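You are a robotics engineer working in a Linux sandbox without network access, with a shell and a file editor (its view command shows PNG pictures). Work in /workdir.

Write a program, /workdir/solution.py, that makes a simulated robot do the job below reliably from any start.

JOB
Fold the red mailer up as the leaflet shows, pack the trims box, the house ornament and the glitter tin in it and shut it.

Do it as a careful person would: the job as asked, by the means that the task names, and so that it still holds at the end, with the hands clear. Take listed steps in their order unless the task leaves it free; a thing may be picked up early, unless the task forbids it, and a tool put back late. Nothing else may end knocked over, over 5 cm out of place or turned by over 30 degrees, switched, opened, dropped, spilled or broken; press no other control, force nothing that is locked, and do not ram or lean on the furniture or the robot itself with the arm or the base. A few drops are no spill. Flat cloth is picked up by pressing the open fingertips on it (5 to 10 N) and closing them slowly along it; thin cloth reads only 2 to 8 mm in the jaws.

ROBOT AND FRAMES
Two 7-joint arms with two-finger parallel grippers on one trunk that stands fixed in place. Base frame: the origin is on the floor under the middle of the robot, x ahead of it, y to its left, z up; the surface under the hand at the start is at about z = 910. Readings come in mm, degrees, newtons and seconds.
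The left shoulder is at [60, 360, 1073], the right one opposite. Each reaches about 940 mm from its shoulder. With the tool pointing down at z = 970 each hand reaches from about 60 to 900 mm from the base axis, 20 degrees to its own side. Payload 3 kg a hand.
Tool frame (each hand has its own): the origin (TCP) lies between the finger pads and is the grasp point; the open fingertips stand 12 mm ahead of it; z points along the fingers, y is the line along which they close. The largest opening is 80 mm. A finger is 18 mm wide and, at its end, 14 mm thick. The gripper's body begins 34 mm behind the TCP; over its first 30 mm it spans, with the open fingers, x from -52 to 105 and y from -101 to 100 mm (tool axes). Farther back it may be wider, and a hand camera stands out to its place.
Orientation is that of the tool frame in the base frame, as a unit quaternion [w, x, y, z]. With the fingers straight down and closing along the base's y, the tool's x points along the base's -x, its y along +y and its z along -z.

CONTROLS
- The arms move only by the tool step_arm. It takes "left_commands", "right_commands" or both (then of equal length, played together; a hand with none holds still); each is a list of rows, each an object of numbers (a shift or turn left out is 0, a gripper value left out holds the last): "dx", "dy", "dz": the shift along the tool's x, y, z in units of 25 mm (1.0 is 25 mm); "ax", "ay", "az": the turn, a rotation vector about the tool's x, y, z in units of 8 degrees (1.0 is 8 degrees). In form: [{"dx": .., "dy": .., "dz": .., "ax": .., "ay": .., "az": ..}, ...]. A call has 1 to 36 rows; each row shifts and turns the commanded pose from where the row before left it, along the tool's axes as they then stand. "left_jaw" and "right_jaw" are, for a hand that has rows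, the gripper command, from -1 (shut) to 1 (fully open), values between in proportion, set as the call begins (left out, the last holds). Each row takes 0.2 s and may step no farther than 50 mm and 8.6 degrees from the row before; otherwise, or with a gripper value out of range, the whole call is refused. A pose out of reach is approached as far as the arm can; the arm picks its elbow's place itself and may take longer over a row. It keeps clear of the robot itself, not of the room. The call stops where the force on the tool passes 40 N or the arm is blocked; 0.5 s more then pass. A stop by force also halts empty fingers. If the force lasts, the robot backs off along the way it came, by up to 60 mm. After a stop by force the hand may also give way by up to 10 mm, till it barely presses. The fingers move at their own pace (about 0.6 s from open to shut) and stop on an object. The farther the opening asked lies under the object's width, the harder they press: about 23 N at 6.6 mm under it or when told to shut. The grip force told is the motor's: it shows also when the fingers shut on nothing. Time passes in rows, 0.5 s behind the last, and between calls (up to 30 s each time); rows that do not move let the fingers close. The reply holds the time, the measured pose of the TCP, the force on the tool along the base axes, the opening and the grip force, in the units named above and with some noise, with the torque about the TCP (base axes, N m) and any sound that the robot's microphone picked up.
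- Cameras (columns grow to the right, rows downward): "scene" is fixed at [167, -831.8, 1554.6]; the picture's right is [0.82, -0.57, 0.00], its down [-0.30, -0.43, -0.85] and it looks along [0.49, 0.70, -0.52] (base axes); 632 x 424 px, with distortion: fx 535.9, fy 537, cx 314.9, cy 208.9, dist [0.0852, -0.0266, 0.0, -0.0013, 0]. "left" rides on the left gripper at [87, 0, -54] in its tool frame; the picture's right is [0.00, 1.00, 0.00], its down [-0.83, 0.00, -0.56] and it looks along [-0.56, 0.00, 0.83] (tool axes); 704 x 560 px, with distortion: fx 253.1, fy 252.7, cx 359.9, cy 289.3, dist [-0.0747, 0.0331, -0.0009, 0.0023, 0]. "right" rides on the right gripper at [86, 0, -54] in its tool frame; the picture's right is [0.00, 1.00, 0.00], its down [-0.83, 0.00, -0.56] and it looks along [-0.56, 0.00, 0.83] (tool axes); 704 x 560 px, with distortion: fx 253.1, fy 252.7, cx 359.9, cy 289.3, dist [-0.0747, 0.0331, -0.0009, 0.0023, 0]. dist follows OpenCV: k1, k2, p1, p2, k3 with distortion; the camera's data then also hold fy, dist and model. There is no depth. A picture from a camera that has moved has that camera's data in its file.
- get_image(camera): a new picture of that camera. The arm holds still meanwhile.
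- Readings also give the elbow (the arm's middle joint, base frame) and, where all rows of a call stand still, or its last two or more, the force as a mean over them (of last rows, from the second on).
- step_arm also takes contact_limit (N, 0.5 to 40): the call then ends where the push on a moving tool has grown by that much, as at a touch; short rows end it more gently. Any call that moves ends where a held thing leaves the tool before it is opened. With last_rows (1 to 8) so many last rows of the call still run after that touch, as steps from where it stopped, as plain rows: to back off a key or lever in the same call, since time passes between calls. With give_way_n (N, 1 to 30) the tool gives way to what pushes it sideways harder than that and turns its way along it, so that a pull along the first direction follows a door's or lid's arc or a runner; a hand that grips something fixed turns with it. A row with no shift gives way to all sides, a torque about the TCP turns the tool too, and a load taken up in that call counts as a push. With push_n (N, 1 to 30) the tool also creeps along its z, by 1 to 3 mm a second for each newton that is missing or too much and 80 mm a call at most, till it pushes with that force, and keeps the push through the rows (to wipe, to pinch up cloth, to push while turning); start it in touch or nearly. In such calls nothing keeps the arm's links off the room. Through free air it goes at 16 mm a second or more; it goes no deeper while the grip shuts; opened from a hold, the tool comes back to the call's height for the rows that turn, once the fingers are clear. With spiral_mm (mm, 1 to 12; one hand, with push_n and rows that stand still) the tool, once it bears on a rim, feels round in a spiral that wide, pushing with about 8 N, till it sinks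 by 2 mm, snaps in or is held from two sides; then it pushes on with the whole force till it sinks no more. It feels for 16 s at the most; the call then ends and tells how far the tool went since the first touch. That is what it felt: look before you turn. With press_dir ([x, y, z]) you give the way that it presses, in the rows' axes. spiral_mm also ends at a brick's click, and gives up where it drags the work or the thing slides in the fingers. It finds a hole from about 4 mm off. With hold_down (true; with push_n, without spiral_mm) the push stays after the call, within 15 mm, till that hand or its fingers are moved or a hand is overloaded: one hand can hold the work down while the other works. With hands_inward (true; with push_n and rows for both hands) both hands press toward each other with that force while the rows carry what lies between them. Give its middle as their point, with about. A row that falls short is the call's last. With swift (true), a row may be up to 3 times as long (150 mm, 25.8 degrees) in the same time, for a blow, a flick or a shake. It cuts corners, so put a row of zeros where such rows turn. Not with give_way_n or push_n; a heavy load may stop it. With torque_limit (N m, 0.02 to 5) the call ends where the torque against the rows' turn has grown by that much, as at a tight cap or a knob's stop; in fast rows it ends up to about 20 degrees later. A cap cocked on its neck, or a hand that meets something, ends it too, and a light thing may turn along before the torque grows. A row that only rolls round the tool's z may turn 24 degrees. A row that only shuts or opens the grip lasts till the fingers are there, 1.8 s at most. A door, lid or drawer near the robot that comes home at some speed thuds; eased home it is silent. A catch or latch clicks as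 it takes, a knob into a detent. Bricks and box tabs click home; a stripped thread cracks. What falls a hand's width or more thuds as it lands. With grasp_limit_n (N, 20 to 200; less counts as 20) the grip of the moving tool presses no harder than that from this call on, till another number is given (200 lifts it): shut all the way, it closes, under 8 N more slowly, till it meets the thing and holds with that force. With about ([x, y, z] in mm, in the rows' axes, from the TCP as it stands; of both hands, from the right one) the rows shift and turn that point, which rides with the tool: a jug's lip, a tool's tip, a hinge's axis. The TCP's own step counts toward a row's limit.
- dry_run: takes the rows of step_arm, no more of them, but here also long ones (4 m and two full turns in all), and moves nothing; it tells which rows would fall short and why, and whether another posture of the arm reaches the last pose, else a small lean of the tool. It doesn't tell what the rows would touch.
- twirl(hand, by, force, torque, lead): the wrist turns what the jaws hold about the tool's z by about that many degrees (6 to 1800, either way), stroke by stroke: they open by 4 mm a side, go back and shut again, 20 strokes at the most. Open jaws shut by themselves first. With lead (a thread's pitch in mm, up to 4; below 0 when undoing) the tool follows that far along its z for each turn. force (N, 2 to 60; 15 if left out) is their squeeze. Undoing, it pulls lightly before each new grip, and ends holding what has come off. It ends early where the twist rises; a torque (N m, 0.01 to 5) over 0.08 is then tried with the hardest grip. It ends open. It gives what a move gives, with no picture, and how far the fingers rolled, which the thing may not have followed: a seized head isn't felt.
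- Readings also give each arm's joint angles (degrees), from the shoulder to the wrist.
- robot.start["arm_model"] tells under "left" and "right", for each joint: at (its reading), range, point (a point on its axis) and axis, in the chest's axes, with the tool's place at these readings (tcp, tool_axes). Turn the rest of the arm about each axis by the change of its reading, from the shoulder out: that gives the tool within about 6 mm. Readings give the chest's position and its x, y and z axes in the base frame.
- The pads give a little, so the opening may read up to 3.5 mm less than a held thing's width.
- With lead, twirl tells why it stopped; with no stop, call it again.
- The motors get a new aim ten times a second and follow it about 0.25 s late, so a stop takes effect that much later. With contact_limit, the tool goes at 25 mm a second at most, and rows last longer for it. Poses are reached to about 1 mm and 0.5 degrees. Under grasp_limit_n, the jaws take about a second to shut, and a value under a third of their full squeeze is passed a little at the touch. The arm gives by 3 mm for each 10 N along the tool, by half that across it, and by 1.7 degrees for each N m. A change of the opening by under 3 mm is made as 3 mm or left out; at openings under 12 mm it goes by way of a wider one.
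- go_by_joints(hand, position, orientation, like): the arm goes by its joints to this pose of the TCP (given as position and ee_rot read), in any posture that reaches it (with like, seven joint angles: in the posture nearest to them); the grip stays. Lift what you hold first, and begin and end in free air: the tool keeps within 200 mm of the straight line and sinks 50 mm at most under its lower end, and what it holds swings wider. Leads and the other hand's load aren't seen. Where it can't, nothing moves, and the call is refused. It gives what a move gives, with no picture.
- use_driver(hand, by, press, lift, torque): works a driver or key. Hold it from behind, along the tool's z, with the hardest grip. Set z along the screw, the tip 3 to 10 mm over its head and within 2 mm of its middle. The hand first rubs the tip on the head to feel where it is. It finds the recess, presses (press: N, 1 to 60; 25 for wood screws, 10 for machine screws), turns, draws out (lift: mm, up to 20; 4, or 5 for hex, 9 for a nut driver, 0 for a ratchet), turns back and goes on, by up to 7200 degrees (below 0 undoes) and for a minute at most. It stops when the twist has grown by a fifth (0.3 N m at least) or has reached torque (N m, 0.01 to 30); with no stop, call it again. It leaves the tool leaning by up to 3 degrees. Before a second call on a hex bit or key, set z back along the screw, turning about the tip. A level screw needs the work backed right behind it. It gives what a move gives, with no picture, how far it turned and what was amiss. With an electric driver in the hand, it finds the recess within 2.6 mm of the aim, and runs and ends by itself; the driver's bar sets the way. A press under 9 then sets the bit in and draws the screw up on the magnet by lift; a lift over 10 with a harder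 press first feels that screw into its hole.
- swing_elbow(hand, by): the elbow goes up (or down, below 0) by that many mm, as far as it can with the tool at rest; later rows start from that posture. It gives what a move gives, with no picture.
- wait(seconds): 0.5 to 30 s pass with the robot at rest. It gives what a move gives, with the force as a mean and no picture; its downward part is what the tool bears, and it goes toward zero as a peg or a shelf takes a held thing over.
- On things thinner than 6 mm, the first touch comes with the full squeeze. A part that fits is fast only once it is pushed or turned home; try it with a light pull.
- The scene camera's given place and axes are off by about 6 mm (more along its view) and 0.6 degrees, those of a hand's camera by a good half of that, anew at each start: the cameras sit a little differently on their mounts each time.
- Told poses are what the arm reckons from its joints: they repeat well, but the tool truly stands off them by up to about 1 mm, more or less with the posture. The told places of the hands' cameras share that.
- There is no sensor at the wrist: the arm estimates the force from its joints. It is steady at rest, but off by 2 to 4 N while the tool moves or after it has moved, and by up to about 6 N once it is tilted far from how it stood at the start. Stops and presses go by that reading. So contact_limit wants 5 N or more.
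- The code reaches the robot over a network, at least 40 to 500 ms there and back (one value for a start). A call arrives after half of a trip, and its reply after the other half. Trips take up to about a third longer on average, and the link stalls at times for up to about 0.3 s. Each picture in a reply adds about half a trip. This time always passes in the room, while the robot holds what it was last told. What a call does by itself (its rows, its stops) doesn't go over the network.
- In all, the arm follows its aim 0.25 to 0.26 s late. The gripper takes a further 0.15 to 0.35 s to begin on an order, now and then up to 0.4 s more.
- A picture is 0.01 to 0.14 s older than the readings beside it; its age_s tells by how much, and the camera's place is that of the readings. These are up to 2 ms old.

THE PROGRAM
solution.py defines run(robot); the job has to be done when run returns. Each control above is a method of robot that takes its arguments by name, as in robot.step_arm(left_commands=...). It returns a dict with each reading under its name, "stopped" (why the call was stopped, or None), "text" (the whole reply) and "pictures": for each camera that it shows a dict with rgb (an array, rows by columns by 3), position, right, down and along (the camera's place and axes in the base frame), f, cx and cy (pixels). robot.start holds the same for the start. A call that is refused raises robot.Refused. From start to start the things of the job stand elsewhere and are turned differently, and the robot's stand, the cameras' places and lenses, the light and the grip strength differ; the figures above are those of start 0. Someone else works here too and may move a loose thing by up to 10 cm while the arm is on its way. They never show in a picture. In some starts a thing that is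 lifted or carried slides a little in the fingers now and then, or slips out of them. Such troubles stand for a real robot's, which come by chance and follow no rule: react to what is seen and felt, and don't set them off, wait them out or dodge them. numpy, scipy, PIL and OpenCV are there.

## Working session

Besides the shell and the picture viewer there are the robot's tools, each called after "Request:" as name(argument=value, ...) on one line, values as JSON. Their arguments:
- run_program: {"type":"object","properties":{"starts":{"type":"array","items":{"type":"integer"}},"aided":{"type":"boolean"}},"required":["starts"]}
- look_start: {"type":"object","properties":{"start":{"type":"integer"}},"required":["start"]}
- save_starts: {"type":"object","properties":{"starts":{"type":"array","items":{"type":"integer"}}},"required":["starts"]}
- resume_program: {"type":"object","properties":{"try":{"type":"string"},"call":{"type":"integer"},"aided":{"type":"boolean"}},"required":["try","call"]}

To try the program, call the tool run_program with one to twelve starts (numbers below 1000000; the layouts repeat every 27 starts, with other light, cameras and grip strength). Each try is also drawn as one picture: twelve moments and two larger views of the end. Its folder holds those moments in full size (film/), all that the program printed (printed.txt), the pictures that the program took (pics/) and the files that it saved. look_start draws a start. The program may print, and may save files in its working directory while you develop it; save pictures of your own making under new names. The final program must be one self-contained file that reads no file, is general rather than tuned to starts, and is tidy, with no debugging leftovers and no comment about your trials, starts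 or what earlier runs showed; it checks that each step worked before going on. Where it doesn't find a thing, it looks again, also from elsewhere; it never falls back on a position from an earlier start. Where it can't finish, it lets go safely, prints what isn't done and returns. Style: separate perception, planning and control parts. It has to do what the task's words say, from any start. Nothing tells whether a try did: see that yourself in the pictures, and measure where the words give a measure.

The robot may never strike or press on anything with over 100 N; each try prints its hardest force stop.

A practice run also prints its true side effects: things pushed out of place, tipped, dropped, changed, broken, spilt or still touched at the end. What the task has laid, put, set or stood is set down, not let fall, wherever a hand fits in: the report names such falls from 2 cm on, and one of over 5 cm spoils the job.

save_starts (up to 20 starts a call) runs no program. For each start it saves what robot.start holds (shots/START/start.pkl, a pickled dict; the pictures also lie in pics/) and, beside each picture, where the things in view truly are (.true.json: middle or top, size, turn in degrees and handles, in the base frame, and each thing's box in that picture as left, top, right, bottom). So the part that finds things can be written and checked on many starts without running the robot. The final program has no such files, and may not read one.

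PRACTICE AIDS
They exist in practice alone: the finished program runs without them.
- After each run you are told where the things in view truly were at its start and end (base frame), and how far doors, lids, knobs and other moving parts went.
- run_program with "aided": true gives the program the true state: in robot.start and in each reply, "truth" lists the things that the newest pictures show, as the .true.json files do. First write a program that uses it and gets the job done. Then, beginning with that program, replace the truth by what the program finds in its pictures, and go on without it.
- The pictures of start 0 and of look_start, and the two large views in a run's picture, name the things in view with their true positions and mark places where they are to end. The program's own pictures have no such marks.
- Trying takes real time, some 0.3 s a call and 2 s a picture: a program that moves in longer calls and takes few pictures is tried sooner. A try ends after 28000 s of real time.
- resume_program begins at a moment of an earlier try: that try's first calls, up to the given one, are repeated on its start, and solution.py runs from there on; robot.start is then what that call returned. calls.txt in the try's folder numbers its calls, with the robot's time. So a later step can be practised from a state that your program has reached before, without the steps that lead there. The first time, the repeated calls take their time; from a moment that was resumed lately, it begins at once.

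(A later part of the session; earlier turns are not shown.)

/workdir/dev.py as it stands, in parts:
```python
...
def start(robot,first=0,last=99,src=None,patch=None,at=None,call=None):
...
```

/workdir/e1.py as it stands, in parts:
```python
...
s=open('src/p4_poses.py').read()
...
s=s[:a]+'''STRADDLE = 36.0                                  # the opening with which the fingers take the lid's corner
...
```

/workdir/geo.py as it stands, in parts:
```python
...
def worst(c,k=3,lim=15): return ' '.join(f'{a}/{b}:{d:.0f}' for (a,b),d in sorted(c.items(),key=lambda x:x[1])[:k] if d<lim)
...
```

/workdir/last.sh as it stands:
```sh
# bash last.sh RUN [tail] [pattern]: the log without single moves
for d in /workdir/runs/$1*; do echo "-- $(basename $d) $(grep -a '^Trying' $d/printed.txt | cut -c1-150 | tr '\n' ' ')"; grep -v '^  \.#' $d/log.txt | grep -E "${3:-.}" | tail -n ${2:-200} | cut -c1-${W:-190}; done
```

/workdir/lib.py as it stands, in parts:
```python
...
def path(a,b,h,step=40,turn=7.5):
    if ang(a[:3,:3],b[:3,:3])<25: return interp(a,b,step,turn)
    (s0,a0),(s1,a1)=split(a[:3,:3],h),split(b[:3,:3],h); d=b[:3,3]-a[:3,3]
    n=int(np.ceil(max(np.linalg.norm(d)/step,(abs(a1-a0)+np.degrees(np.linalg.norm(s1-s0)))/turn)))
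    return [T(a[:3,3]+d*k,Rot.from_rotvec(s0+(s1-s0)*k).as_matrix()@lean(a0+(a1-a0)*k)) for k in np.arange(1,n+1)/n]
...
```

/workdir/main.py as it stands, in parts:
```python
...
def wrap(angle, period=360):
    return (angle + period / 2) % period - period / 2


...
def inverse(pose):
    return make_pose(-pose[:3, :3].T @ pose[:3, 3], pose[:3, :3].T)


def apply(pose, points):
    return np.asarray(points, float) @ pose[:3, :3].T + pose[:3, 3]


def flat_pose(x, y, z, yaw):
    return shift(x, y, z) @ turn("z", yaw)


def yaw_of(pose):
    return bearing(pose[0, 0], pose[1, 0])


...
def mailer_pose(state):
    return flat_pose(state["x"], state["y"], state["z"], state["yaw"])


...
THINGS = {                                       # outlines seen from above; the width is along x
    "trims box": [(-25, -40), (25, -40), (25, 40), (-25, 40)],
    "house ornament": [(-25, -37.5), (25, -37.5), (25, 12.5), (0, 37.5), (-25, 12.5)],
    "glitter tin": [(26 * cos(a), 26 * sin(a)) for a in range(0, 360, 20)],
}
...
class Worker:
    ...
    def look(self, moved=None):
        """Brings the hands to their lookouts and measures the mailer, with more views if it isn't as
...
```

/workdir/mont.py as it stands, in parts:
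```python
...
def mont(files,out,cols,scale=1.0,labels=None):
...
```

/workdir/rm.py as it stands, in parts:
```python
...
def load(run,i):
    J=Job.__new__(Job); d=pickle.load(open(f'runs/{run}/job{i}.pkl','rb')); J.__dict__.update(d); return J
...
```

```bash
cd /workdir
cp wrapper_solution.py solution.py; cat solution.py; cat src/p2_see.py
```

```text
import sys; sys.path.insert(0,'/workdir')
import dev
def run(robot): dev.start(robot)

# =================================================================================================
# Perception
# =================================================================================================

MOUNT_KEYS = {camera: [f"{camera} mount {i}" for i in range(6)] for camera in (*SIDES, "scene")}


def sample(image, pixels):
    """The image's values at (..., 2) pixel places; 0 outside of it."""
    flat = np.clip(pixels, -9, 9999).reshape(-1, pixels.shape[-2], 2).astype(np.float32)
    values = cv2.remap(image, flat, None, cv2.INTER_LINEAR, borderValue=0)
    return values.reshape(pixels.shape[:-1] + image.shape[2:])


class View:
    """A picture without its distortion, with what in it is red and what the robot hides."""

    def __init__(self, camera, picture, hands):
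        """hands: name: (pose, opening, elbow) at the time of the picture."""
        self.camera = camera
        self.focal = np.array([picture["f"], picture.get("fy", picture["f"])])
        self.centre = np.array([picture["cx"], picture["cy"]])
        axes = np.column_stack([picture[key] for key in ("right", "down", "along")])
        self.told = make_pose(picture["position"], Rotation.from_matrix(axes).as_matrix())
        lens = np.diag([*self.focal, 1.0])
        lens[:2, 2] = self.centre
        distortion = np.array(picture.get("dist", np.zeros(5)), float)
        rgb = np.asarray(picture["rgb"], np.float32)
        self.rgb = cv2.GaussianBlur(cv2.undistort(rgb, lens, distortion), (0, 0), 0.6)
        covered = cv2.undistort(np.ones(rgb.shape[:2], np.float32), lens, distortion) > 0.99
        shown = (covered & ~self._robot_mask(hands)).astype(np.uint8)
        self.shown = cv2.erode(shown, np.ones((7, 7)), borderValue=0).astype(np.float32)
        r, g, b = cv2.split(self.rgb)
        self.red_level = np.maximum(np.minimum(r - g, r - 2 * g + b), 0)
        self.red = np.clip((self.red_level / (r + 12) - 0.12) / 0.3, 0, 1)

    def pose(self, state):
        """The camera's pose, corrected by the mount errors that the state holds."""
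        error = [state.get(key, 0.0) for key in MOUNT_KEYS[self.camera]]
        return self.told @ make_pose(error[:3], Rotation.from_rotvec(error[3:], True).as_matrix())

    def project(self, points, state):
        """Pixels of base frame points; those behind the camera land far outside."""
        local = apply(inverse(self.pose(state)), points)
        pixels = local[..., :2] / np.maximum(local[..., 2:], 1) * self.focal + self.centre
        return np.where(local[..., 2:] > 5, np.clip(pixels, -9000, 9000), -9000)

    def rays(self, pixels, state):
        local = np.concatenate([(pixels - self.centre) / self.focal, np.ones_like(pixels[:, :1])], 1)
        return local @ self.pose(state)[:3, :3].T

    def _robot_mask(self, hands):
        mask = np.zeros(self.rgb.shape[:2], np.uint8)
        cube = np.array(corners((-55, 55), (-55, 55), (-55, 55)))
        for name, (pose, opening, elbow) in hands.items():
            parts = [apply(pose, part) for part in hand_parts(opening)]
            if name == self.camera:
                parts = parts[:1] + parts[6:]
            else:
                parts.append(np.vstack([apply(pose, (0, 0, -WRIST)) + cube, elbow + cube]))
            for part in parts:
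                pixels = self.project(wire_points(part, 9), {})
                pixels = pixels[pixels[:, 0] > -9000]
                if len(pixels) > 2:
                    cv2.fillConvexPoly(mask, cv2.convexHull(pixels.astype(np.int32)), 1)
        margin = 5 if self.camera == "scene" else 17
        return cv2.dilate(mask, np.ones((margin, margin))) > 0


class Rims:
    """Points along the rims of all panels, and the panels' outlines as half planes."""

    def __init__(self, spacing=5.0):
        points, normals, panel, self.planes = [], [], [], []
        for index, (*_, outline) in enumerate(PANELS.values()):
            outline = np.array(outline, float)
            planes = []
            for a, b in zip(outline, np.roll(outline, -1, 0)):
                length = np.linalg.norm(b - a)
                normal = np.array([b[1] - a[1], a[0] - b[0]]) / length
                normal *= np.sign(normal @ (a - outline.mean(0)))
                planes.append([*normal, -normal @ a])
                count = max(1, int(length / spacing))
                points += [a + (b - a) * (k + 0.5) / count for k in range(count)]
                normals += [normal] * count
                panel += [index] * count
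            self.planes.append(np.array(planes))
        self.points, self.normals, self.panel = np.array(points), np.array(normals), np.array(panel)
        self.cut = np.array([not self._is_crease(p) for p in self.points])

    def _is_crease(self, point):
        return sum((planes[:, :2] @ point + planes[:, 2]).max() < 0.1 for planes in self.planes) > 1

    def depths(self, poses, eye, rays):
        """For each ray from the eye, how many ray lengths away it meets the nearest panel."""
        nearest = np.full(len(rays), np.inf)
        for pose, planes in zip(poses, self.planes):
            start, along = apply(inverse(pose), eye), rays @ pose[:3, :3]
            depth = (CARD * (start[2] > CARD / 2) - start[2]) / (along[:, 2] + 1e-9)
            spot = start[:2] + depth[:, None] * along[:, :2]
            hit = (depth > 0) & ((spot @ planes[:, :2].T + planes[:, 2]).max(1) < 0)
            nearest = np.where(hit, np.minimum(nearest, depth), nearest)
        return nearest

    def contour(self, view, state):
        """The rim points at which red should end in this view: their panels, their places on
        these, their pixels and the outward directions there."""
        poses, eye = panel_poses(state), view.pose(state)[:3, 3]
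        eyes = np.array([apply(inverse(pose), eye) for pose in poses])[self.panel]
        face = CARD * (eyes[:, 2] > CARD / 2)
        local = np.column_stack([self.points, face])

        def pixels_at(offset):
            return view.project(on_panels(poses, self.panel, local + offset), state)

        pixels = pixels_at(0)
        zero = np.zeros(len(local))
        along = pixels_at(np.column_stack([-self.normals[:, 1], self.normals[:, 0], zero])) - pixels
        out = along[:, ::-1] * (1, -1) / (np.linalg.norm(along, axis=1, keepdims=True) + 1e-9)
        out *= np.sign(((pixels_at(np.column_stack([self.normals, zero])) - pixels) * out).sum(1))[:, None]
        cut_width = ((pixels_at(np.column_stack([zero, zero, CARD - 2 * face])) - pixels) * out).sum(1)
        rays = on_panels(poses, self.panel, local) - eye
        in_front = self.depths(poses, eye, rays) > 1 - 1.5 / np.linalg.norm(rays, axis=1)
        outside, inside = (np.isfinite(self.depths(poses, eye, view.rays(pixels + d * out, state)))
                           for d in (3, -3))
        standing = np.abs(poses[self.panel, 2, 2]) < 0.9
        use = in_front & inside & (~outside | (self.cut & standing & (cut_width > 1.5)))
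        use &= sample(view.shown, pixels) > 0.99
        return self.panel[use], local[use], pixels[use], out[use]


def on_panels(poses, panel, local):
    return np.einsum("nij,nj->ni", poses[panel, :3, :3], local) + poses[panel, :3, 3]


RIMS = Rims()


def find_edges(level, soft, pixels, out, reach):
    """Searches along the outward lines for the places where a colour ends. soft says how surely a
    pixel has that colour, level how much of it. Gives the offsets in pixels, NaN where none."""
    steps = np.arange(-reach - 3, reach + 3.01, 0.5)
    line = pixels[:, None] + steps[None, :, None] * out[:, None]
    drop = -ndimage.gaussian_filter1d(sample(soft, line), 2.0, axis=1, order=1, mode="nearest")
    best = np.argmax(drop * np.exp(-(steps / reach) ** 2 / 2) * (np.abs(steps) <= reach), axis=1)
    slope = np.maximum(-np.gradient(sample(level, line), axis=1), 0) ** 2
    slope *= np.abs(steps - steps[best][:, None]) <= 2.5
    offsets = slope @ steps / (slope.sum(1) + 1e-9)
    return np.where(drop[np.arange(len(best)), best] > 0.05, offsets, np.nan)


def solve(misses, state, prior, spread, scale, nudge=0.05):
    """A few robust Gauss-Newton steps on the keys of spread, which pulls them toward the prior."""
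    state, keys = dict(state), list(spread)
    pull = np.array([1 / spread[key] ** 2 for key in keys])
    miss = misses(state)
    slopes = np.column_stack([(misses({**state, key: state[key] + nudge}) - miss) / nudge for key in keys])
    away = np.array([state[key] - prior[key] for key in keys])
    step = np.zeros(len(keys))
    for _ in range(6):
        weights = 0.3 / (1 + ((miss + slopes @ step) / scale) ** 2) ** 2 / scale ** 2
        normal = (slopes.T * weights) @ slopes + np.diag(pull)
        step = -np.linalg.solve(normal, (slopes.T * weights) @ miss + pull * away)
    state.update({key: state[key] + change for key, change in zip(keys, step)})
    return state, miss + slopes @ step


def fit_mailer(views, prior, spread, reaches=(14, 9, 6, 4, 3, 3)):
    """Fits the mailer's rims to the red in the views. Gives the state and the share of the rims
    that was found where the state has them."""
    state, share = dict(prior), 0.0
    for reach in reaches:
        found, expected = [], 0
        for view in views:
            panel, local, pixels, out = RIMS.contour(view, state)
            expected += len(panel)
            if len(panel):
                offsets = find_edges(view.red_level, view.red, pixels, out, reach)
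                edges = pixels + np.nan_to_num(offsets)[:, None] * out
                ok = np.isfinite(offsets) & (sample(view.shown, edges) > 0.99)
                found.append((view, panel[ok], local[ok], edges[ok], out[ok]))
        if sum(len(item[1]) for item in found) < 20:
            return state, 0.0

        def misses(guess):
            poses = panel_poses(guess)
            return np.concatenate([((view.project(on_panels(poses, panel, local), guess) - edges) * out).sum(1)
                                   for view, panel, local, edges, out in found])

        state, miss = solve(misses, state, prior, spread, max(reach / 2.5, 1.0))
        share = np.count_nonzero(np.abs(miss) < 1.5) / expected
    return state, share


def rim_support(views, state):
    """For each panel, how many of its rim points should show in the views, and how many do."""
    support = np.zeros((2, len(PANELS)))
    for view in views:
        panel, _, pixels, out = RIMS.contour(view, state)
        if len(panel):
            hits = np.nan_to_num(np.exp(-find_edges(view.red_level, view.red, pixels, out, 3) ** 2 / 6))
            support += np.bincount(panel, minlength=len(PANELS)), np.bincount(panel, hits, len(PANELS))
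    return support


class Overlap:
    """Scores states by how much red their panels cover, less what they cover that isn't red."""

    SHRINK = 3

    def __init__(self, views):
        self.views = views
        self.gains = [((2 * view.red - 1) * view.shown)[::self.SHRINK, ::self.SHRINK] for view in views]
        self.outlines = [np.array([(u, v, CARD / 2) for u, v in panel[-1]]) for panel in PANELS.values()]
        self.breaks = np.cumsum([len(outline) for outline in self.outlines])[:-1]

    def __call__(self, state):
        points = np.vstack([apply(*pair) for pair in zip(panel_poses(state), self.outlines)])
        score = 0.0
        for view, gain in zip(self.views, self.gains):
            mask = np.zeros(gain.shape, np.uint8)
            for outline in np.split(view.project(points, state), self.breaks):
                if outline.min() > -9000:
                    cv2.fillConvexPoly(mask, np.int32(outline * 8 / self.SHRINK), 1, shift=3)
            score += gain[mask > 0].sum()
        return score

    def scan(self, state, **choices):
        """The best of all combinations of the choices, the first of them where several are equal."""
        options = ({**state, **dict(zip(choices, values))} for values in itertools.product(*choices.values()))
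        return max(options, key=self)


class Grid:
    """Cells on a level plane: rows go along the base's x, columns along its y."""

    def __init__(self, x_range, y_range, cell):
        self.cell, self.corner = cell, np.array([x_range[0], y_range[0]], float)
        self.x, self.y = np.meshgrid(np.arange(*x_range, cell), np.arange(*y_range, cell), indexing="ij")

    def index(self, points):
        return (np.asarray(points)[..., :2] - self.corner) / self.cell

    def place(self, index):
        return self.corner + np.asarray(index) * self.cell

    def points(self, z):
        return np.stack([self.x, self.y, np.full(self.x.shape, z)], -1)

    def pixels(self, view, z, state):
        return view.project(self.points(z), state)

    def cover(self, outlines):
        """The cells under convex outlines."""
        mask = np.zeros(self.x.shape, np.uint8)
        for outline in outlines:
            cv2.fillConvexPoly(mask, np.int32(self.index(outline)[:, ::-1] * 8), 1, shift=3)
        return mask > 0


def blank_outlines(pose):
    return [apply(pose, [(u, v, 0) for u, v in panel[-1]]) for panel in PANELS.values()]


def search_blank(views, state):
    """Looks for the flat blank anywhere in reach. Gives the state and the share of it seen red."""
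    grid = Grid((0, 1400), (-800, 900), 6.0)
    red, shown = np.zeros((2, *grid.x.shape), np.float32)
    for view in views:
        pixels = grid.pixels(view, state["z"] + CARD, state)
        red += sample(view.red * view.shown, pixels)
        shown += sample(view.shown, pixels)
    evidence = ((2 * red - shown) / np.maximum(shown, 1)).astype(np.float32)
    patch = Grid((-306, 307), (-306, 307), grid.cell)
    best = (-np.inf, state)
    for yaw in range(-180, 180, 4):
        shape = patch.cover(blank_outlines(turn("z", yaw))).astype(np.float32)
        scores = cv2.matchTemplate(evidence, shape, cv2.TM_CCORR) / shape.sum()
        x, y = grid.place(np.unravel_index(scores.argmax(), scores.shape)) - patch.corner
        best = max(best, (scores.max(), {**state, "x": x, "y": y, "yaw": yaw}), key=lambda b: b[0])
    return best[1], best[0]
```

Request:
run_program(starts=[50,55], aided=true)

```text
start 50: the program ran to its end; ended at 1062 s after 672 calls; force stops 0; side effects: none; picture: runs/119_start50/film.png
truly, at the start (base frame, mm): red mailer middle [628.0, 181.0, 911.0], turned -97.0 degrees; trims box middle [765.0, -148.0, 919.0], turned 122.0 degrees; red mailer inside top [632.0, 181.0, 913.0], turned -97.0 degrees; house ornament middle [514.0, -57.0, 919.0], turned -169.0 degrees; glitter tin middle [560.0, -164.0, 919.0], turned 8.0 degrees; red mailer front wall middle [541.0, 193.0, 911.0], turned to 0.0 degrees (shut 90.0, open 0.0); snowy tree middle [618.0, -310.0, 957.0], turned -90.0 degrees; red mailer left front ear middle [557.0, 310.0, 911.0], turned to -0.0 degrees (shut 90.0, open 0.0); snowy tree middle [565.0, -257.0, 957.0], turned -90.0 degrees; blue window gable middle [531.0, -379.0, 975.0], turned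 -135.0 degrees; red door gable middle [502.0, -350.0, 975.0], turned -135.0 degrees; window wall middle [472.0, -320.0, 949.0], turned -135.0 degrees; red mailer right front ear middle [527.0, 75.0, 911.0], turned to -0.0 degrees (shut 90.0, open 0.0); red mailer left outer wall middle [645.0, 313.0, 911.0], turned to -0.0 degrees (shut 90.0, open 0.0); window wall middle [442.0, -290.0, 949.0], turned -135.0 degrees; red mailer left wall top middle [650.0, 350.0, 911.0], turned to 0.0 degrees (shut 90.0, open 0.0)
truly, at the end (base frame, mm): red mailer right wall top middle [559.0, 6.0, 980.0], turned to 84.8 degrees (shut 90.0, open 0.0); red mailer left wall top middle [565.0, 196.0, 979.0], turned to 93.0 degrees (shut 90.0, open 0.0); red mailer right lid wing middle [560.0, 14.0, 952.0], turned to 91.0 degrees (shut 90.0, open 0.0); red mailer left lid wing middle [566.0, 186.0, 952.0], turned to 93.3 degrees (shut 90.0, open 0.0); red mailer right outer wall middle [558.0, 2.0, 946.0], turned to 89.6 degrees (shut 90.0, open 0.0); red mailer left outer wall middle [565.0, 199.0, 946.0], turned to 89.6 degrees (shut 90.0, open 0.0); red mailer right inner wall middle [559.0, 9.0, 947.0], turned to 94.5 degrees (shut 90.0, open 0.0); red mailer left inner wall middle [565.0, 192.0, 946.0], turned to 86.4 degrees (shut 90.0, open 0.0); red mailer lid middle [562.0, 101.0, 977.0], turned to 91.4 degrees (shut 90.0, open 0.0); red mailer front wall middle [507.0, 102.0, 945.0], turned to 89.3 degrees (shut 90.0, open 0.0); window wall middle [442.0, -290.0, 949.0], turned -135.0 degrees; snowy tree middle [565.0, -257.0, 957.0], turned -90.0 degrees; window wall middle [472.0, -320.0, 949.0], turned -135.0 degrees; dishwasher tablet middle [620.0, 460.0, 917.0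], turned -66.0 degrees; red door gable middle [502.0, -350.0, 975.0], turned -135.0 degrees; wall holder middle [487.0, -335.0, 919.0], turned -135.0 degrees
truly, parts that move: red mailer front wall turns from 90 (shut) to 0 (open) degrees: 0 at the start, 0 to 146.3 on the way, 89.3 at the end; red mailer left front ear turns from 90 (shut) to 0 (open) degrees: -0 at the start, -26 to 128.2 on the way, 89.5 at the end; red mailer right front ear turns from 90 (shut) to 0 (open) degrees: -0 at the start, -26 to 123.7 on the way, 89.5 at the end; red mailer left outer wall turns from 90 (shut) to 0 (open) degrees: -0 at the start, -0.5 to 90.3 on the way, 89.6 at the end; red mailer left wall top turns from 90 (shut) to 0 (open) degrees: 0 at the start, 0 to 99.3 on the way, 93 at the end; red mailer right wall top turns from 90 (shut) to 0 (open) degrees: 0 at the start, -0.6 to 86.2 on the way, 84.8 at the end; red mailer right outer wall turns from 90 (shut) to 0 (open) degrees: -0 at the start, -0 to 90.4 on the way, 89.6 at the end; red mailer right inner wall turns from 90 (shut) to 0 (open) degrees: 0 at the start, 0 to 123.5 on the way, 94.5 at the end

start 55: the program ran to its end; ended at 1186 s after 684 calls; force stops 1, the hardest at 40 N; side effects: none; picture: runs/119_start55/film.png
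truly, at the start (base frame, mm): red mailer middle [615.0, 42.0, 911.0], turned -70.0 degrees; trims box middle [830.0, -233.0, 919.0], turned 9.0 degrees; red mailer inside top [619.0, 43.0, 913.0], turned -70.0 degrees; house ornament middle [814.0, -134.0, 919.0], turned -63.0 degrees; glitter tin middle [602.0, -238.0, 919.0], turned 59.0 degrees; window wall middle [492.0, -440.0, 949.0], turned -135.0 degrees; red mailer left front ear middle [493.0, 123.0, 911.0], turned to -0.0 degrees (shut 90.0, open 0.0); window wall middle [522.0, -470.0, 949.0], turned -135.0 degrees; snowy tree middle [615.0, -407.0, 957.0], turned -90.0 degrees; red mailer left outer wall middle [569.0, 166.0, 911.0], turned to -0.0 degrees (shut 90.0, open 0.0); red mailer front wall middle [533.0, 11.0, 911.0], turned to -0.0 degrees (shut 90.0, open 0.0); red door gable middle [552.0, -500.0, 975.0], turned -135.0 degrees; red mailer left wall top middle [556.0, 201.0, 911.0], turned to 0.0 degrees (shut 90.0, open 0.0); red mailer left inner wall middle [544.0, 236.0, 911.0], turned to 0.0 degrees (shut 90.0, open 0.0); wall holder middle [537.0, -485.0, 919.0], turned -135.0 degrees; red mailer left back ear middle [655.0, 183.0, 911.0], turned to 0.0 degrees (shut 90.0, open 0.0)
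truly, at the end (base frame, mm): red mailer right wall top middle [580.0, -45.0, 980.0], turned to 88.6 degrees (shut 90.0, open 0.0); red mailer left wall top middle [553.0, 144.0, 980.0], turned to 89.3 degrees (shut 90.0, open 0.0); red mailer left front ear middle [523.0, 139.0, 944.0], turned to 89.5 degrees (shut 90.0, open 0.0); red mailer right lid wing middle [581.0, -35.0, 952.0], turned to 92.6 degrees (shut 90.0, open 0.0); red mailer left lid wing middle [557.0, 134.0, 952.0], turned to 94.8 degrees (shut 90.0, open 0.0); red mailer right outer wall middle [581.0, -48.0, 946.0], turned to 89.6 degrees (shut 90.0, open 0.0); red mailer left outer wall middle [553.0, 147.0, 946.0], turned to 89.6 degrees (shut 90.0, open 0.0); red mailer right inner wall middle [580.0, -41.0, 946.0], turned to 90.8 degrees (shut 90.0, open 0.0); red mailer left inner wall middle [554.0, 140.0, 946.0], turned to 90.1 degrees (shut 90.0, open 0.0); red mailer lid middle [567.0, 49.0, 977.0], turned to 91.4 degrees (shut 90.0, open 0.0); red mailer front wall middle [513.0, 42.0, 945.0], turned to 89.3 degrees (shut 90.0, open 0.0); dishwasher tablet middle [670.0, 310.0, 917.0], turned -66.0 degrees; dishwasher program dial middle [503.0, 265.0, 797.0], turned to 0.0 degrees (shut 0.0, open 240.0); dishwasher start button middle [512.0, -18.0, 791.0], slid to -0.0 (shut 0.0, open 2.0); window wall middle [492.0, -440.0, 949.0], turned -135.0 degrees; snowy tree middle [615.0, -407.0, 957.0], turned -90.0 degrees
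truly, parts that move: red mailer left front ear turns from 90 (shut) to 0 (open) degrees: -0 at the start, -27.4 to 125 on the way, 89.5 at the end; red mailer left outer wall turns from 90 (shut) to 0 (open) degrees: -0 at the start, -0 to 90.4 on the way, 89.6 at the end; red mailer front wall turns from 90 (shut) to 0 (open) degrees: -0 at the start, -0 to 146.7 on the way, 89.3 at the end; red mailer left wall top turns from 90 (shut) to 0 (open) degrees: 0 at the start, 0 to 99.1 on the way, 89.3 at the end; red mailer left inner wall turns from 90 (shut) to 0 (open) degrees: 0 at the start, 0 to 109.3 on the way, 90.1 at the end; red mailer left back ear turns from 90 (shut) to 0 (open) degrees: 0 at the start, -28.3 to 134.5 on the way, 89.5 at the end; red mailer right outer wall turns from 90 (shut) to 0 (open) degrees: -0 at the start, -1.3 to 90.4 on the way, 89.6 at the end; red mailer right front ear turns from 90 (shut) to 0 (open) degrees: -0 at the start, -27.4 to 123.9 on the way, 89.5 at the end
Trying to fold the lid's wings: a move of the left hand is out of reach.
```

```bash
cd /workdir; for s in 50 55; do sed -n '/== 13/,$p' runs/119_start$s/log.txt | cut -c1-200; done; bash last.sh 119_start55 40 "TROUBLE|DRY|stopped|== "
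cat > solution.py <<'E'
import sys; sys.path.insert(0,'/workdir')
import dev
def p(job):
    job.look({"lid":job.world.state["lid"]})
def run(robot): dev.start(robot,first=13,src='119_start50',call=697,patch=p)
E
```

```text
== 13 shut the lid call 643 t=1004
  .#645 t=1007 shut_lid>approach:1658 r p[ 468 -138 1095] F[-1  1  0] w35.7 g0 llw=93 rwt=85 lwt=92 tf=50 riw=94 | [  2 -23  26 140   5  51 -64]
  .#647 t=1011 shut_lid>approach:1660 r p[ 624   98 1156] F[1 0 0] w35.7 g0 tf=50 llw=93 lwt=92 rwt=85 | [ 16  31  36  70 -27  77 -37]
  .#649 t=1017 hold_left_wall>approach:1658 l p[ 484  342 1095] F[3 1 0] w69.8 g0 tf=50 llw=93 lwt=92 rwt=85 liw=86 | [ -2  -1 -23 134  64 103  42]
  .#651 t=1019 hold_left_wall>approach:1660 l p[ 564  206 1011] F[ 4  3 -1] w69.8 g0 lwt=92 llw=93 tf=50 liw=86 | [  7  14 -13 128  81  91  37]
 #652 check hold_left_wall>check_place:1690 0.81 [ 0.8 -1.9  0.3]
  .#653 t=1021 hold_down>press:1562 l p[564 206 995] F[ 4  0 -1] w69.8 g0 lwt=92 liw=86 llw=93 tf=50 | [  6  16 -12 127  82  91  36]
  .#654 t=1022 hold_down>press:1566 l p[565 206 991] F[4 1 8] w69.8 g0 lwt=92 liw=86 llw=93 tf=50 | [  6  17 -12 127  82  91  35]
  .#655 t=1024 hold_down>press:1566 l p[565 205 991] F[ 2  0 18] w69.8 g0 lwt=93 liw=86 llw=93 tf=50 | [  6  18 -12 127  82  91  35]
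  .#656 t=1025 hold_down>press:1568 l p[565 205 991] F[ 1  0 18] w69.8 g1 lwt=93 liw=86 llw=93 tf=50 | [  6  18 -12 127  82  91  35]
  .#658 t=1033 shut_lid:2382 r p[ 527  101 1018] F[-4 -1  2] w36.2 g1 lwt=93 llw=93 tf=107 l=62 liw=86 rwt=85 | [ 16  18  34 111 -46  44  -9]
  .#660 t=1042 shut_lid:2382 r p[510 102 986] F[ 0 -1  1] w35.7 g0 lwt=94 llw=93 liw=86 | [ 12  24  39 106 -26  52 -24]
  .#661 t=1043 shut_lid:2382 r p[510 102 986] F[ 0 -1  2] w35.7 g0 lwt=94 llw=93 liw=86 | [ 12  24  39 106 -26  52 -24]
  .#663 t=1046 shut_lid:2383 r p[ 510  102 1076] F[ 0 -2  0] w35.7 g0 lwt=94 llw=93 liw=86 rwt=84 | [ 10  18  41 100 -20  62 -29]
  .#664 t=1048 leave_left_wall>ease_off:1575 l p[564 206 999] F[ 4  2 -2] w69.8 g0 lwt=93 llw=93 liw=86 rwt=84 | [  6  16 -12 128  81  91  36]
  .#666 t=1049 shut_lid>leave_left_wall:2355 l p[ 567  276 1030] F[ 2  1 -2] w69.8 g0 lwt=93 llw=93 liw=86 rwt=84 | [  1  15 -16 125  75  98  39]
  .#668 t=1054 look>retire:1667 r p[ 445  -56 1144] F[ 0 -1 -2] w35.7 g0 lwt=93 llw=93 liw=86 rwt=84 | [  5 -32  32 146  39  30 -32]
  .#670 t=1061 look>retire:1667 l p[ 457  262 1146] F[ 2  2 -1] w69.8 g0 rwt=84 lwt=93 llw=93 riw=94 liw=86 | [  6 -41   2 154  33  44 -59]
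 #672 shut_lid>look 0.86 [561 100 -92] err [-0.6 -1.2  0. ] rt=84+5 ri=94-5 lw=93-0 lt=93-4 li=86+3
== END call 672 t=1061
== 13 shut the lid call 655 t=1124
  .#657 t=1129 shut_lid>approach:1658 r p[ 517 -201 1094] F[-1  2  0] w35.7 g0 llw=95 rlw=92 tf=50 | [  2 -19  17 138   5  48 -82]
  .#659 t=1132 shut_lid>approach:1660 r p[ 629   57 1156] F[0 1 0] w35.7 g0 tf=50 llw=95 rlw=92 | [ 15  23  29  80 -18  70 -52]
  .#661 t=1138 hold_left_wall>approach:1658 l p[ 449  274 1094] F[-4 -4  0] w69.7 g0 tf=50 llw=95 rlw=92 | [ 22 -22 -38 153  71  79  47]
  .#663 t=1141 hold_left_wall>approach:1660 l p[ 552  154 1011] F[-3 -3  0] w69.7 g0 llw=95 tf=50 rlw=92 | [ 33   9 -31 137  97  81  36]
 #664 check hold_left_wall>check_place:1690 0.81 [-0.1 -2.2  0. ]
  .#665 t=1142 hold_down>press:1562 l p[552 155 994] F[-1 -4  1] w69.7 g0 llw=95 tf=50 rlw=92 | [ 32  11 -30 136  97  82  34]
  .#666 t=1144 hold_down>press:1566 l p[552 156 991] F[ 0 -3  8] w69.7 g0 llw=95 tf=50 rlw=92 | [ 32  12 -30 136  97  83  34]
  .#667 t=1146 hold_down>press:1566 l p[553 154 991] F[-1 -4 19] w69.7 g0 llw=95 tf=50 rlw=92 | [ 32  13 -30 136  98  84  34]
  .#668 t=1147 hold_down>press:1568 l p[553 154 991] F[-1 -4 17] w69.7 g0 llw=95 tf=50 rlw=92 | [ 32  12 -30 136  98  83  34]
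  .#670 t=1156 shut_lid:2382 r p[ 534   45 1018] F[-3  1  3] w36.0 g1 llw=95 tf=107 l=67 rlw=92 | [ 17   9  25 123 -38  30 -27]
  .#672 t=1164 shut_lid:2382 r p[517  42 987] F[0 1 3] w35.7 g0 llw=94 rlw=92 | [ 14  14  29 117 -16  45 -45]
  .#673 t=1166 shut_lid:2382 r p[517  42 987] F[0 1 3] w35.7 g0 llw=94 rlw=92 | [ 14  14  29 117 -16  45 -45]
  .#675 t=1168 shut_lid:2383 r p[ 516   41 1076] F[ 0  2 -1] w35.7 g0 llw=94 rlw=92 | [ 13   8  31 111 -10  56 -50]
  .#676 t=1171 leave_left_wall>ease_off:1575 l p[ 552  155 1002] F[ 1 -4  1] w69.7 g0 llw=94 rlw=92 | [ 32  10 -30 137  96  82  35]
  .#678 t=1172 shut_lid>leave_left_wall:2355 l p[ 542  224 1030] F[-1 -3  1] w69.7 g0 llw=94 rlw=92 | [ 27   5 -34 138  87  86  38]
  .#680 t=1177 look>retire:1667 r p[ 480 -125 1144] F[-1  2  1] w35.7 g0 llw=94 | [ 12 -29  15 146  40  36 -54]
  .#682 t=1185 look>retire:1667 l p[ 435  191 1144] F[ 0 -1 -1] w69.7 g0 rlw=92 llw=94 | [ 18 -44   5 159  22  32 -29]
 #684 shut_lid>look 0.87 [567  49 -82] err [ 0.5 -0.1  0.1] t=88-5 rw=92-0 lw=94+0
== END call 684 t=1185
-- 119_start55 Trying to fold the lid's wings: a move of the left hand is out of reach. 
== 0 find the mailer and the things call 0 t=0
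== 1 lay the blank out call 19 t=27
== 2 raise the front wall call 59 t=93
  #93 lift_front_wall>ease_off:1575 stopped in row 2 (left hand): the force on the tool passed its limit at 40 N (the readings are from after the 
== 3 raise the back wall call 102 t=172
== 4 fold the left ears in call 183 t=326
== 5 fold the right ears in call 229 t=396
== 6 roll the right wall in call 275 t=466
== 7 roll the left wall in call 361 t=613
== 8 pack the trims box call 442 t=759
== 9 pack the house ornament call 501 t=856
== 10 pack the glitter tin call 531 t=906
== 11 fold the lid's wings call 559 t=949
  #574 DRY fold_wing>_in_reach:1614 left hand would fall short: row 1 (row 1: the arm would meet the other arm; short by 4.0 mm and 1.0 degrees; another posture of the arm reaches the last p
== TROUBLE #574 a move of the left hand is out of reach
== 12 fold the tuck flap call 623 t=1064
== 13 shut the lid call 655 t=1124
== END call 684 t=1185
```

Request:
resume_program(try="118_start50", call=697, aided=true)

```text
start 50: the program ran to its end; ended at 1154 s after 31 calls; force stops 0; side effects: none; picture: runs/120_start50/film.png
truly, at the start (base frame, mm): red mailer middle [628.0, 181.0, 911.0], turned -97.0 degrees; trims box middle [765.0, -148.0, 919.0], turned 122.0 degrees; red mailer inside top [632.0, 181.0, 913.0], turned -97.0 degrees; house ornament middle [514.0, -57.0, 919.0], turned -169.0 degrees; glitter tin middle [560.0, -164.0, 919.0], turned 8.0 degrees; red mailer front wall middle [541.0, 193.0, 911.0], turned to 0.0 degrees (shut 90.0, open 0.0); snowy tree middle [618.0, -310.0, 957.0], turned -90.0 degrees; red mailer left front ear middle [557.0, 310.0, 911.0], turned to -0.0 degrees (shut 90.0, open 0.0); snowy tree middle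 [565.0, -257.0, 957.0], turned -90.0 degrees; blue window gable middle [531.0, -379.0, 975.0], turned -135.0 degrees; red door gable middle [502.0, -350.0, 975.0], turned -135.0 degrees; window wall middle [472.0, -320.0, 949.0], turned -135.0 degrees; red mailer right front ear middle [527.0, 75.0, 911.0], turned to -0.0 degrees (shut 90.0, open 0.0); red mailer left outer wall middle [645.0, 313.0, 911.0], turned to -0.0 degrees (shut 90.0, open 0.0); window wall middle [442.0, -290.0, 949.0], turned -135.0 degrees; red mailer left wall top middle [650.0, 350.0, 911.0], turned to 0.0 degrees (shut 90.0, open 0.0)
truly, at the end (base frame, mm): trims box middle [569.0, 148.0, 922.0], turned 96.0 degrees; house ornament middle [575.0, 43.0, 922.0], turned -81.0 degrees; glitter tin middle [587.0, 95.0, 922.0], turned 157.0 degrees; red mailer left wall top middle [560.0, 196.0, 980.0], turned to 88.5 degrees (shut 90.0, open 0.0); red mailer right wall top middle [560.0, 6.0, 980.0], turned to 89.3 degrees (shut 90.0, open 0.0); red mailer left lid wing middle [557.0, 188.0, 965.0], turned to 90.5 degrees (shut 90.0, open 0.0); red mailer right lid wing middle [558.0, 14.0, 965.0], turned to 91.3 degrees (shut 90.0, open 0.0); red mailer left front ear middle [529.0, 196.0, 944.0], turned to 89.5 degrees (shut 90.0, open 0.0); red mailer right front ear middle [530.0, 6.0, 944.0], turned to 89.5 degrees (shut 90.0, open 0.0); red mailer left outer wall middle [560.0, 199.0, 946.0], turned to 89.6 degrees (shut 90.0, open 0.0); red mailer right outer wall middle [560.0, 2.0, 946.0], turned to 89.6 degrees (shut 90.0, open 0.0); red mailer tuck flap middle [510.0, 101.0, 969.0], turned to 99.3 degrees (shut 90.0, open 0.0); red mailer lid middle [562.0, 101.0, 990.0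], turned to 78.1 degrees (shut 90.0, open 0.0); red mailer front wall middle [506.0, 101.0, 945.0], turned to 89.2 degrees (shut 90.0, open 0.0); window wall middle [442.0, -290.0, 949.0], turned -135.0 degrees; snowy tree middle [565.0, -257.0, 957.0], turned -90.0 degrees
truly, parts that move: red mailer front wall turns from 90 (shut) to 0 (open) degrees: 0 at the start, 0 to 146.3 on the way, 89.2 at the end; red mailer left front ear turns from 90 (shut) to 0 (open) degrees: -0 at the start, -26 to 128.2 on the way, 89.5 at the end; red mailer right front ear turns from 90 (shut) to 0 (open) degrees: -0 at the start, -26 to 123.8 on the way, 89.5 at the end; red mailer left outer wall turns from 90 (shut) to 0 (open) degrees: -0 at the start, -0 to 90.3 on the way, 89.6 at the end; red mailer left wall top turns from 90 (shut) to 0 (open) degrees: 0 at the start, 0 to 99.1 on the way, 88.5 at the end; red mailer right wall top turns from 90 (shut) to 0 (open) degrees: 0 at the start, -0.3 to 98.2 on the way, 89.3 at the end; red mailer right outer wall turns from 90 (shut) to 0 (open) degrees: -0 at the start, -1.6 to 90.4 on the way, 89.6 at the end; red mailer right inner wall turns from 90 (shut) to 0 (open) degrees: 0 at the start, 0 to 113.2 on the way, 90.1 at the end
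```

```bash
cd /workdir; cat runs/120*/log.txt | cut -c1-200
```

```text
 #699 look 0.91 [560 100 -90] err [-0.4 -1.   0.1] f~89 b~89 t=50+1 rbe~89 lbe~89
== 13 shut the lid call 699 t=1094
  .#701 t=1098 shut_lid>approach:1658 r p[ 476 -140 1096] F[1 1 0] w35.7 g0 tf=50 | [  2 -22  26 139   5  50 -66]
  .#703 t=1100 shut_lid>approach:1660 r p[ 623  101 1156] F[-1 -1  1] w35.7 g0 tf=50 | [ 17  31  35  70 -27  76 -39]
  .#705 t=1107 hold_left_wall>approach:1658 l p[ 474  341 1096] F[ 4  2 -2] w70.4 g0 tf=50 | [ -5  -4 -21 137  65 102  42]
  .#707 t=1110 hold_left_wall>approach:1660 l p[ 559  208 1011] F[ 3  3 -2] w70.4 g0 tf=50 | [  4  12 -10 130  82  89  37]
 #708 check hold_left_wall>check_place:1690 0.81 [ 0.6 -2.1  0.2]
  .#709 t=1111 hold_down>press:1562 l p[559 207 994] F[ 3  4 -2] w70.4 g0 tf=50 | [  4  15 -10 130  82  88  35]
  .#710 t=1113 hold_down>press:1566 l p[559 207 991] F[4 3 9] w70.4 g0 tf=50 | [  4  15 -10 130  83  89  35]
  .#711 t=1114 hold_down>press:1566 l p[560 207 991] F[ 4  4 17] w70.4 g0 tf=50 | [  4  16 -10 129  83  89  35]
  .#712 t=1116 hold_down>press:1568 l p[561 208 991] F[ 3  4 19] w70.4 g0 tf=50 | [  4  16 -10 129  83  89  35]
  .#714 t=1124 shut_lid:2382 r p[ 527  102 1019] F[-1 -2  3] w36.5 g2 tf=111 l=60 | [ 17  17  33 112 -45  43 -12]
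  .#716 t=1132 shut_lid:2382 r p[ 509  101 1004] F[-1 -7 30] w36.3 g2 tf=99 l=78 | [ 12  21  38 107 -26  52 -26]
  .#717 t=1133 shut_lid:2382 r p[ 509  101 1004] F[-1 -6 30] w36.5 g2 tf=98 l=78 | [ 12  21  38 107 -26  52 -26]
  .#719 t=1136 shut_lid:2383 r p[ 508  101 1078] F[-1 -1  0] w35.7 g0 l=78 tf=99 | [ 11  17  41 101 -19  62 -32]
  .#720 t=1138 leave_left_wall>ease_off:1575 l p[ 559  207 1000] F[ 4  3 -3] w70.4 g0 l=78 tf=99 | [  4  14 -10 130  82  89  36]
  .#722 t=1140 shut_lid>leave_left_wall:2355 l p[ 559  276 1030] F[4 3 0] w70.4 g0 l=78 tf=99 | [ -1  12 -14 128  76  95  38]
  .#724 t=1145 look>retire:1667 r p[ 450  -59 1144] F[ 1  0 -1] w35.7 g0 l=78 tf=99 | [  6 -31  31 146  40  31 -36]
  .#726 t=1153 look>retire:1667 l p[ 450  259 1145] F[ 4  1 -1] w70.4 g0 tf=99 | [  4 -43   5 156  35  44 -57]
 #728 shut_lid>look 0.81 [560 100 -90] err [-0.2 -1.   0. ] t=99-16
== END call 728 t=1153
```

```bash
cd /workdir; ls runs/118_start50/pics/*.png | tail -42 | xargs -n1 basename | tr '\n' ' '; cat mont.py | head -30; cat runs/118_start50/printed.txt; grep -n "trims box True\|house ornament True\|glitter tin True\|MOVED" runs/119_start50/log.txt | tail -24 | cut -c1-150
```

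```text
497_right.png 506_right.png 507_left.png 515_right.png 521_right.png 522_left.png 528_right.png 539_right.png 543_right.png 547_right.png 556_right.png 570_right.png 576_right.png 586_right.png 587_left.png 595_right.png 600_right.png 601_left.png 608_right.png 619_right.png 620_left.png 626_right.png 633_right.png 634_left.png 639_left.png 652_right.png 653_left.png 658_right.png 678_right.png 679_left.png 684_left.png 704_right.png 705_left.png 710_left.png 719_right.png 720_left.png 729_left.png 752_right.png 753_left.png 762_left.png 782_right.png 783_left.png import sys,cv2,numpy as np
def mont(files,out,cols,scale=1.0,labels=None):
    ims=[cv2.imread(f) if isinstance(f,str) else f for f in files]
    h=max(i.shape[0] for i in ims); w=max(i.shape[1] for i in ims)
    rows=(len(ims)+cols-1)//cols
    M=np.zeros((rows*h,cols*w,3),np.uint8)
    for k,i in enumerate(ims):
        i=i.copy()
        if labels: cv2.putText(i,str(labels[k]),(5,25),0,0.8,(0,255,255),2)
        M[(k//cols)*h:(k//cols)*h+i.shape[0],(k%cols)*w:(k%cols)*w+i.shape[1]]=i
    M=cv2.resize(M,None,fx=scale,fy=scale,interpolation=cv2.INTER_AREA if scale<1 else cv2.INTER_CUBIC)
    cv2.imwrite(out,M)
The mailer is folded, packed and shut.
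332: #457 trims box True [ 763 -149  124] err (array([-2.2, -0.7,  0. ,  1.8]), 0) [342.6 196.2   9. ]
336:  .#462 MOVED trims box [ 765 -148  919  122] -> [ 763 -149  950  122    0] since 461
338:  .#465 MOVED trims box [ 763 -149  950  122] -> [ 550  228 1030   89   20] since 462
340:  .#466 MOVED trims box [ 550  228 1030   89] -> [ 570  227 1018   89   20] since 465
343:  .#470 MOVED trims box [ 570  227 1018   89] -> [571 242 935  89  20] since 468
345:  .#471 MOVED trims box [571 242 935  89] -> [570 246 922  88   0] since 470
350: #476 trims box True [575 250  88] err (array([-0.9,  0.7, -1. ,  2.1]), 1) [-55.9  10.3  13. ]
357: #488 house ornament True [ 654 -141  -91] err (array([-0.1, -0.7,  0. , -0.5]), 0) [333.5  90.9   9. ]
361:  .#493 MOVED house ornament [ 654 -141  919  -91] -> [ 651 -141  951  -91    1] since 492
363:  .#496 MOVED house ornament [ 651 -141  951  -91] -> [ 572  158 1015  -91   20] since 493
366:  .#500 MOVED house ornament [ 572  158 1015  -91] -> [572 147 933 -91  20] since 498
368:  .#501 MOVED house ornament [572 147 933 -91] -> [572 142 922 -93   0] since 500
373: #506 house ornament True [572 139 -91] err (array([-0.1, -0.7,  0. ,  0.6]), 0) [55.   3.8 12. ]
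380: #518 glitter tin True [ 559 -165   38] err (array([-1.3, -1. ,  0. , 30.3]), 0) [356.5  -6.    9. ]
384:  .#523 MOVED glitter tin [ 560 -164  919    8] -> [ 560 -164  951    8    0] since 522
386:  .#526 MOVED glitter tin [ 560 -164  951    8] -> [ 483  -47 1086  178    3] since 523
388:  .#528 MOVED glitter tin [ 483  -47 1086  178] -> [ 567  192 1024  135    0] since 526
391:  .#532 MOVED glitter tin [ 567  192 1024  135] -> [568 193 941 134   0] since 530
393:  .#533 MOVED glitter tin [568 193 941 134] -> [568 193 922 134   0] since 532
396: #536 glitter tin True [568 192 164] err (array([-1.5, -0.7, -1. , 29.8]), 1) [-0.6 -0.7 13. ]
406:  .#552 MOVED red mailer [570 194 912 -91] -> [559 101 912 -90   0] since 550
407:  .#552 MOVED trims box [576 247 922  87] -> [564 154 922  87   0] since 550
408:  .#552 MOVED house ornament [572 140 922 -92] -> [561  47 923 -92   0] since 550
409:  .#552 MOVED glitter tin [568 193 922 133] -> [557 100 922 134   0] since 550
```

```bash
cd /workdir; python3 -c "
import mont,cv2
P='runs/118_start50/pics/%s.png'
n=['515_right','521_right','595_right','600_right','626_right','633_right','652_right','678_right','704_right']
mont.mont([cv2.imread(P%k)[60:400,150:570] for k in n],'view/m.png',3,1.0,n)"
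```

```text
(no output)
```

View /workdir/view/m.png

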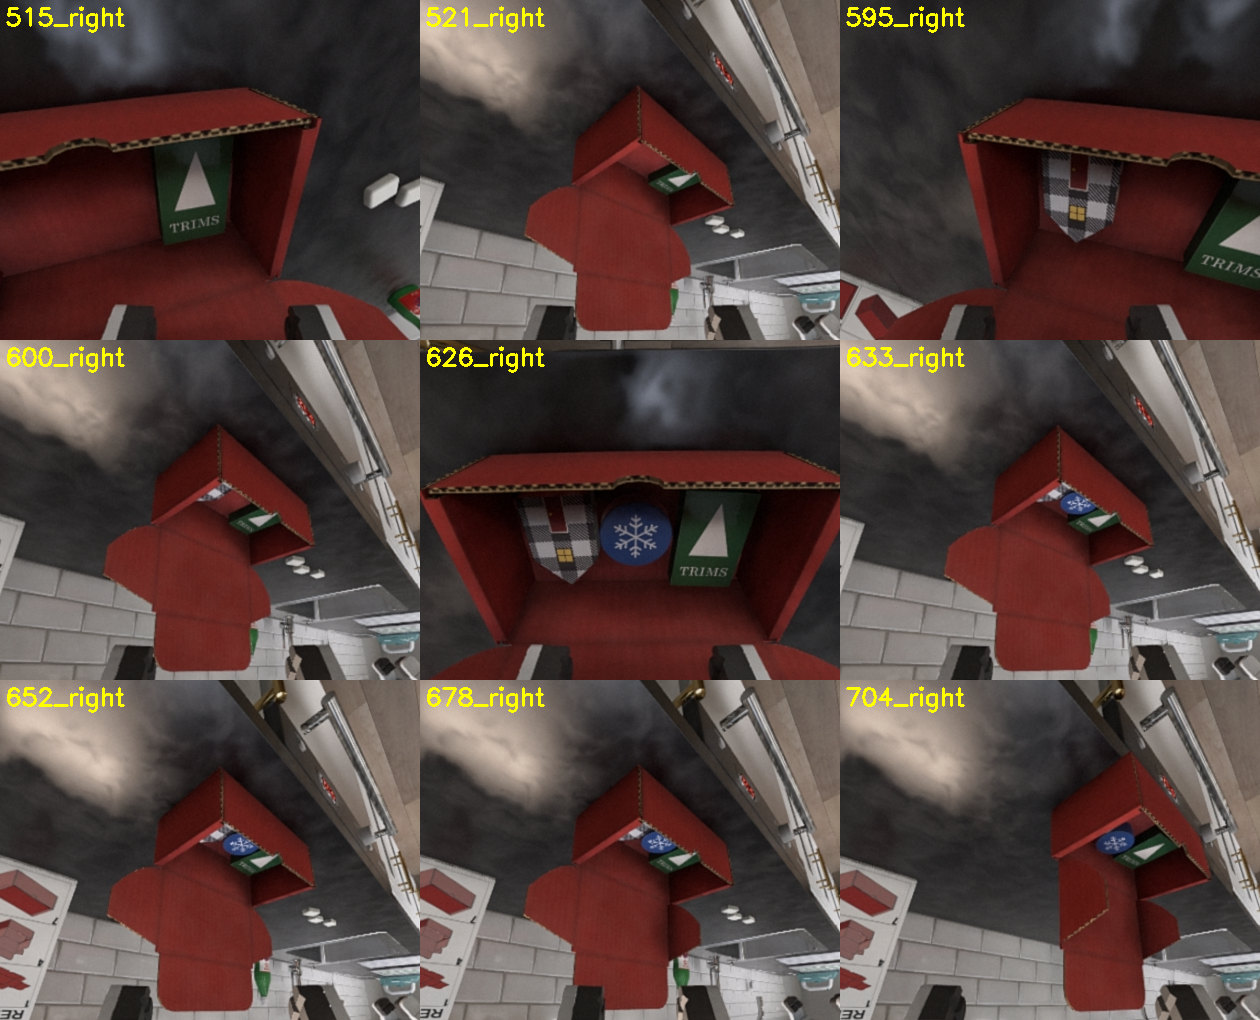

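```bash
cd /workdir; cat > t26.py <<'E'
import sys,pickle,glob,re; from main import *
np.set_printoptions(precision=0,suppress=True,linewidth=200)
def recs(d):
    with open(d+'/views.pkl','rb') as f:
        while 1:
            try: yield pickle.load(f)
            except EOFError: return
for d in sorted(sum([glob.glob('runs/%s_*'%r) for r in sys.argv[1:]],[])):
    steps=[(int(m.group(2)),int(m.group(1))) for m in re.finditer(r'== (\d+) .* call (\d+)',open(d+'/log.txt').read())]
    last={}; out=[]; worst={}
    for n,c,_,_,st,th,tr in recs(d):
        T={t['name']:t for t in tr or []}; step=max([s for k,s in steps if k<n] or [0])
        if step<10: continue
        m=T.get('red mailer'); M=flat_pose(*m['centre'],m['yaw']) if m else mailer_pose(st)
        if not m: continue
        for name in THINGS:
            if name in T:
                P=inverse(M)@flat_pose(*T[name]['centre'],T[name]['yaw'])
                if abs(P[0,3])>90 or P[2,3]>15: continue
                q=np.array([P[0,3],P[1,3],wrap(yaw_of(P),180)*(name!='glitter tin')])
                if name in last and np.abs(q-last[name]).max()>2.5: out.append('s%d#%d %s%s'%(step,n,name[0],q-last[name]))
                if name not in last or np.abs(q-last[name]).max()>2.5: last[name]=q
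                worst[name]=np.abs(apply(P,[(x,y,0) for x,y in THINGS[name]])[:,0]).max()
    print(d[5:],'edge',np.array([worst.get(k,0) for k in list(THINGS)[:2]]),*out)
E
python3 t26.py 108 109 119
```

```text
108_start10 edge [80. 78.]
108_start13 edge [80. 79.]
108_start15 edge [81. 79.]
108_start2 edge [81. 79.]
108_start25 edge [83. 78.]
108_start26 edge [81. 79.]
108_start27 edge [80. 81.] s11#938 t[-1. -3.  1.]
108_start3 edge [82. 79.]
109_start31 edge [81. 79.]
109_start32 edge [81. 79.]
109_start33 edge [81. 79.]
109_start35 edge [81. 79.]
109_start36 edge [81. 79.]
109_start38 edge [83. 84.] s12#652 h[ 1. -3. -1.] s13#713 t[-1.  3. -1.] s13#713 h[ 1. -3.  0.] s13#713 g[-1. -3.  0.] s13#746 h[2. 4. 0.]
109_start39 edge [80. 80.]
109_start41 edge [82. 78.]
109_start44 edge [81. 79.]
109_start45 edge [80. 81.]
109_start46 edge [81. 79.]
109_start47 edge [80. 80.]
119_start50 edge [80. 79.]
119_start55 edge [81. 79.]
```

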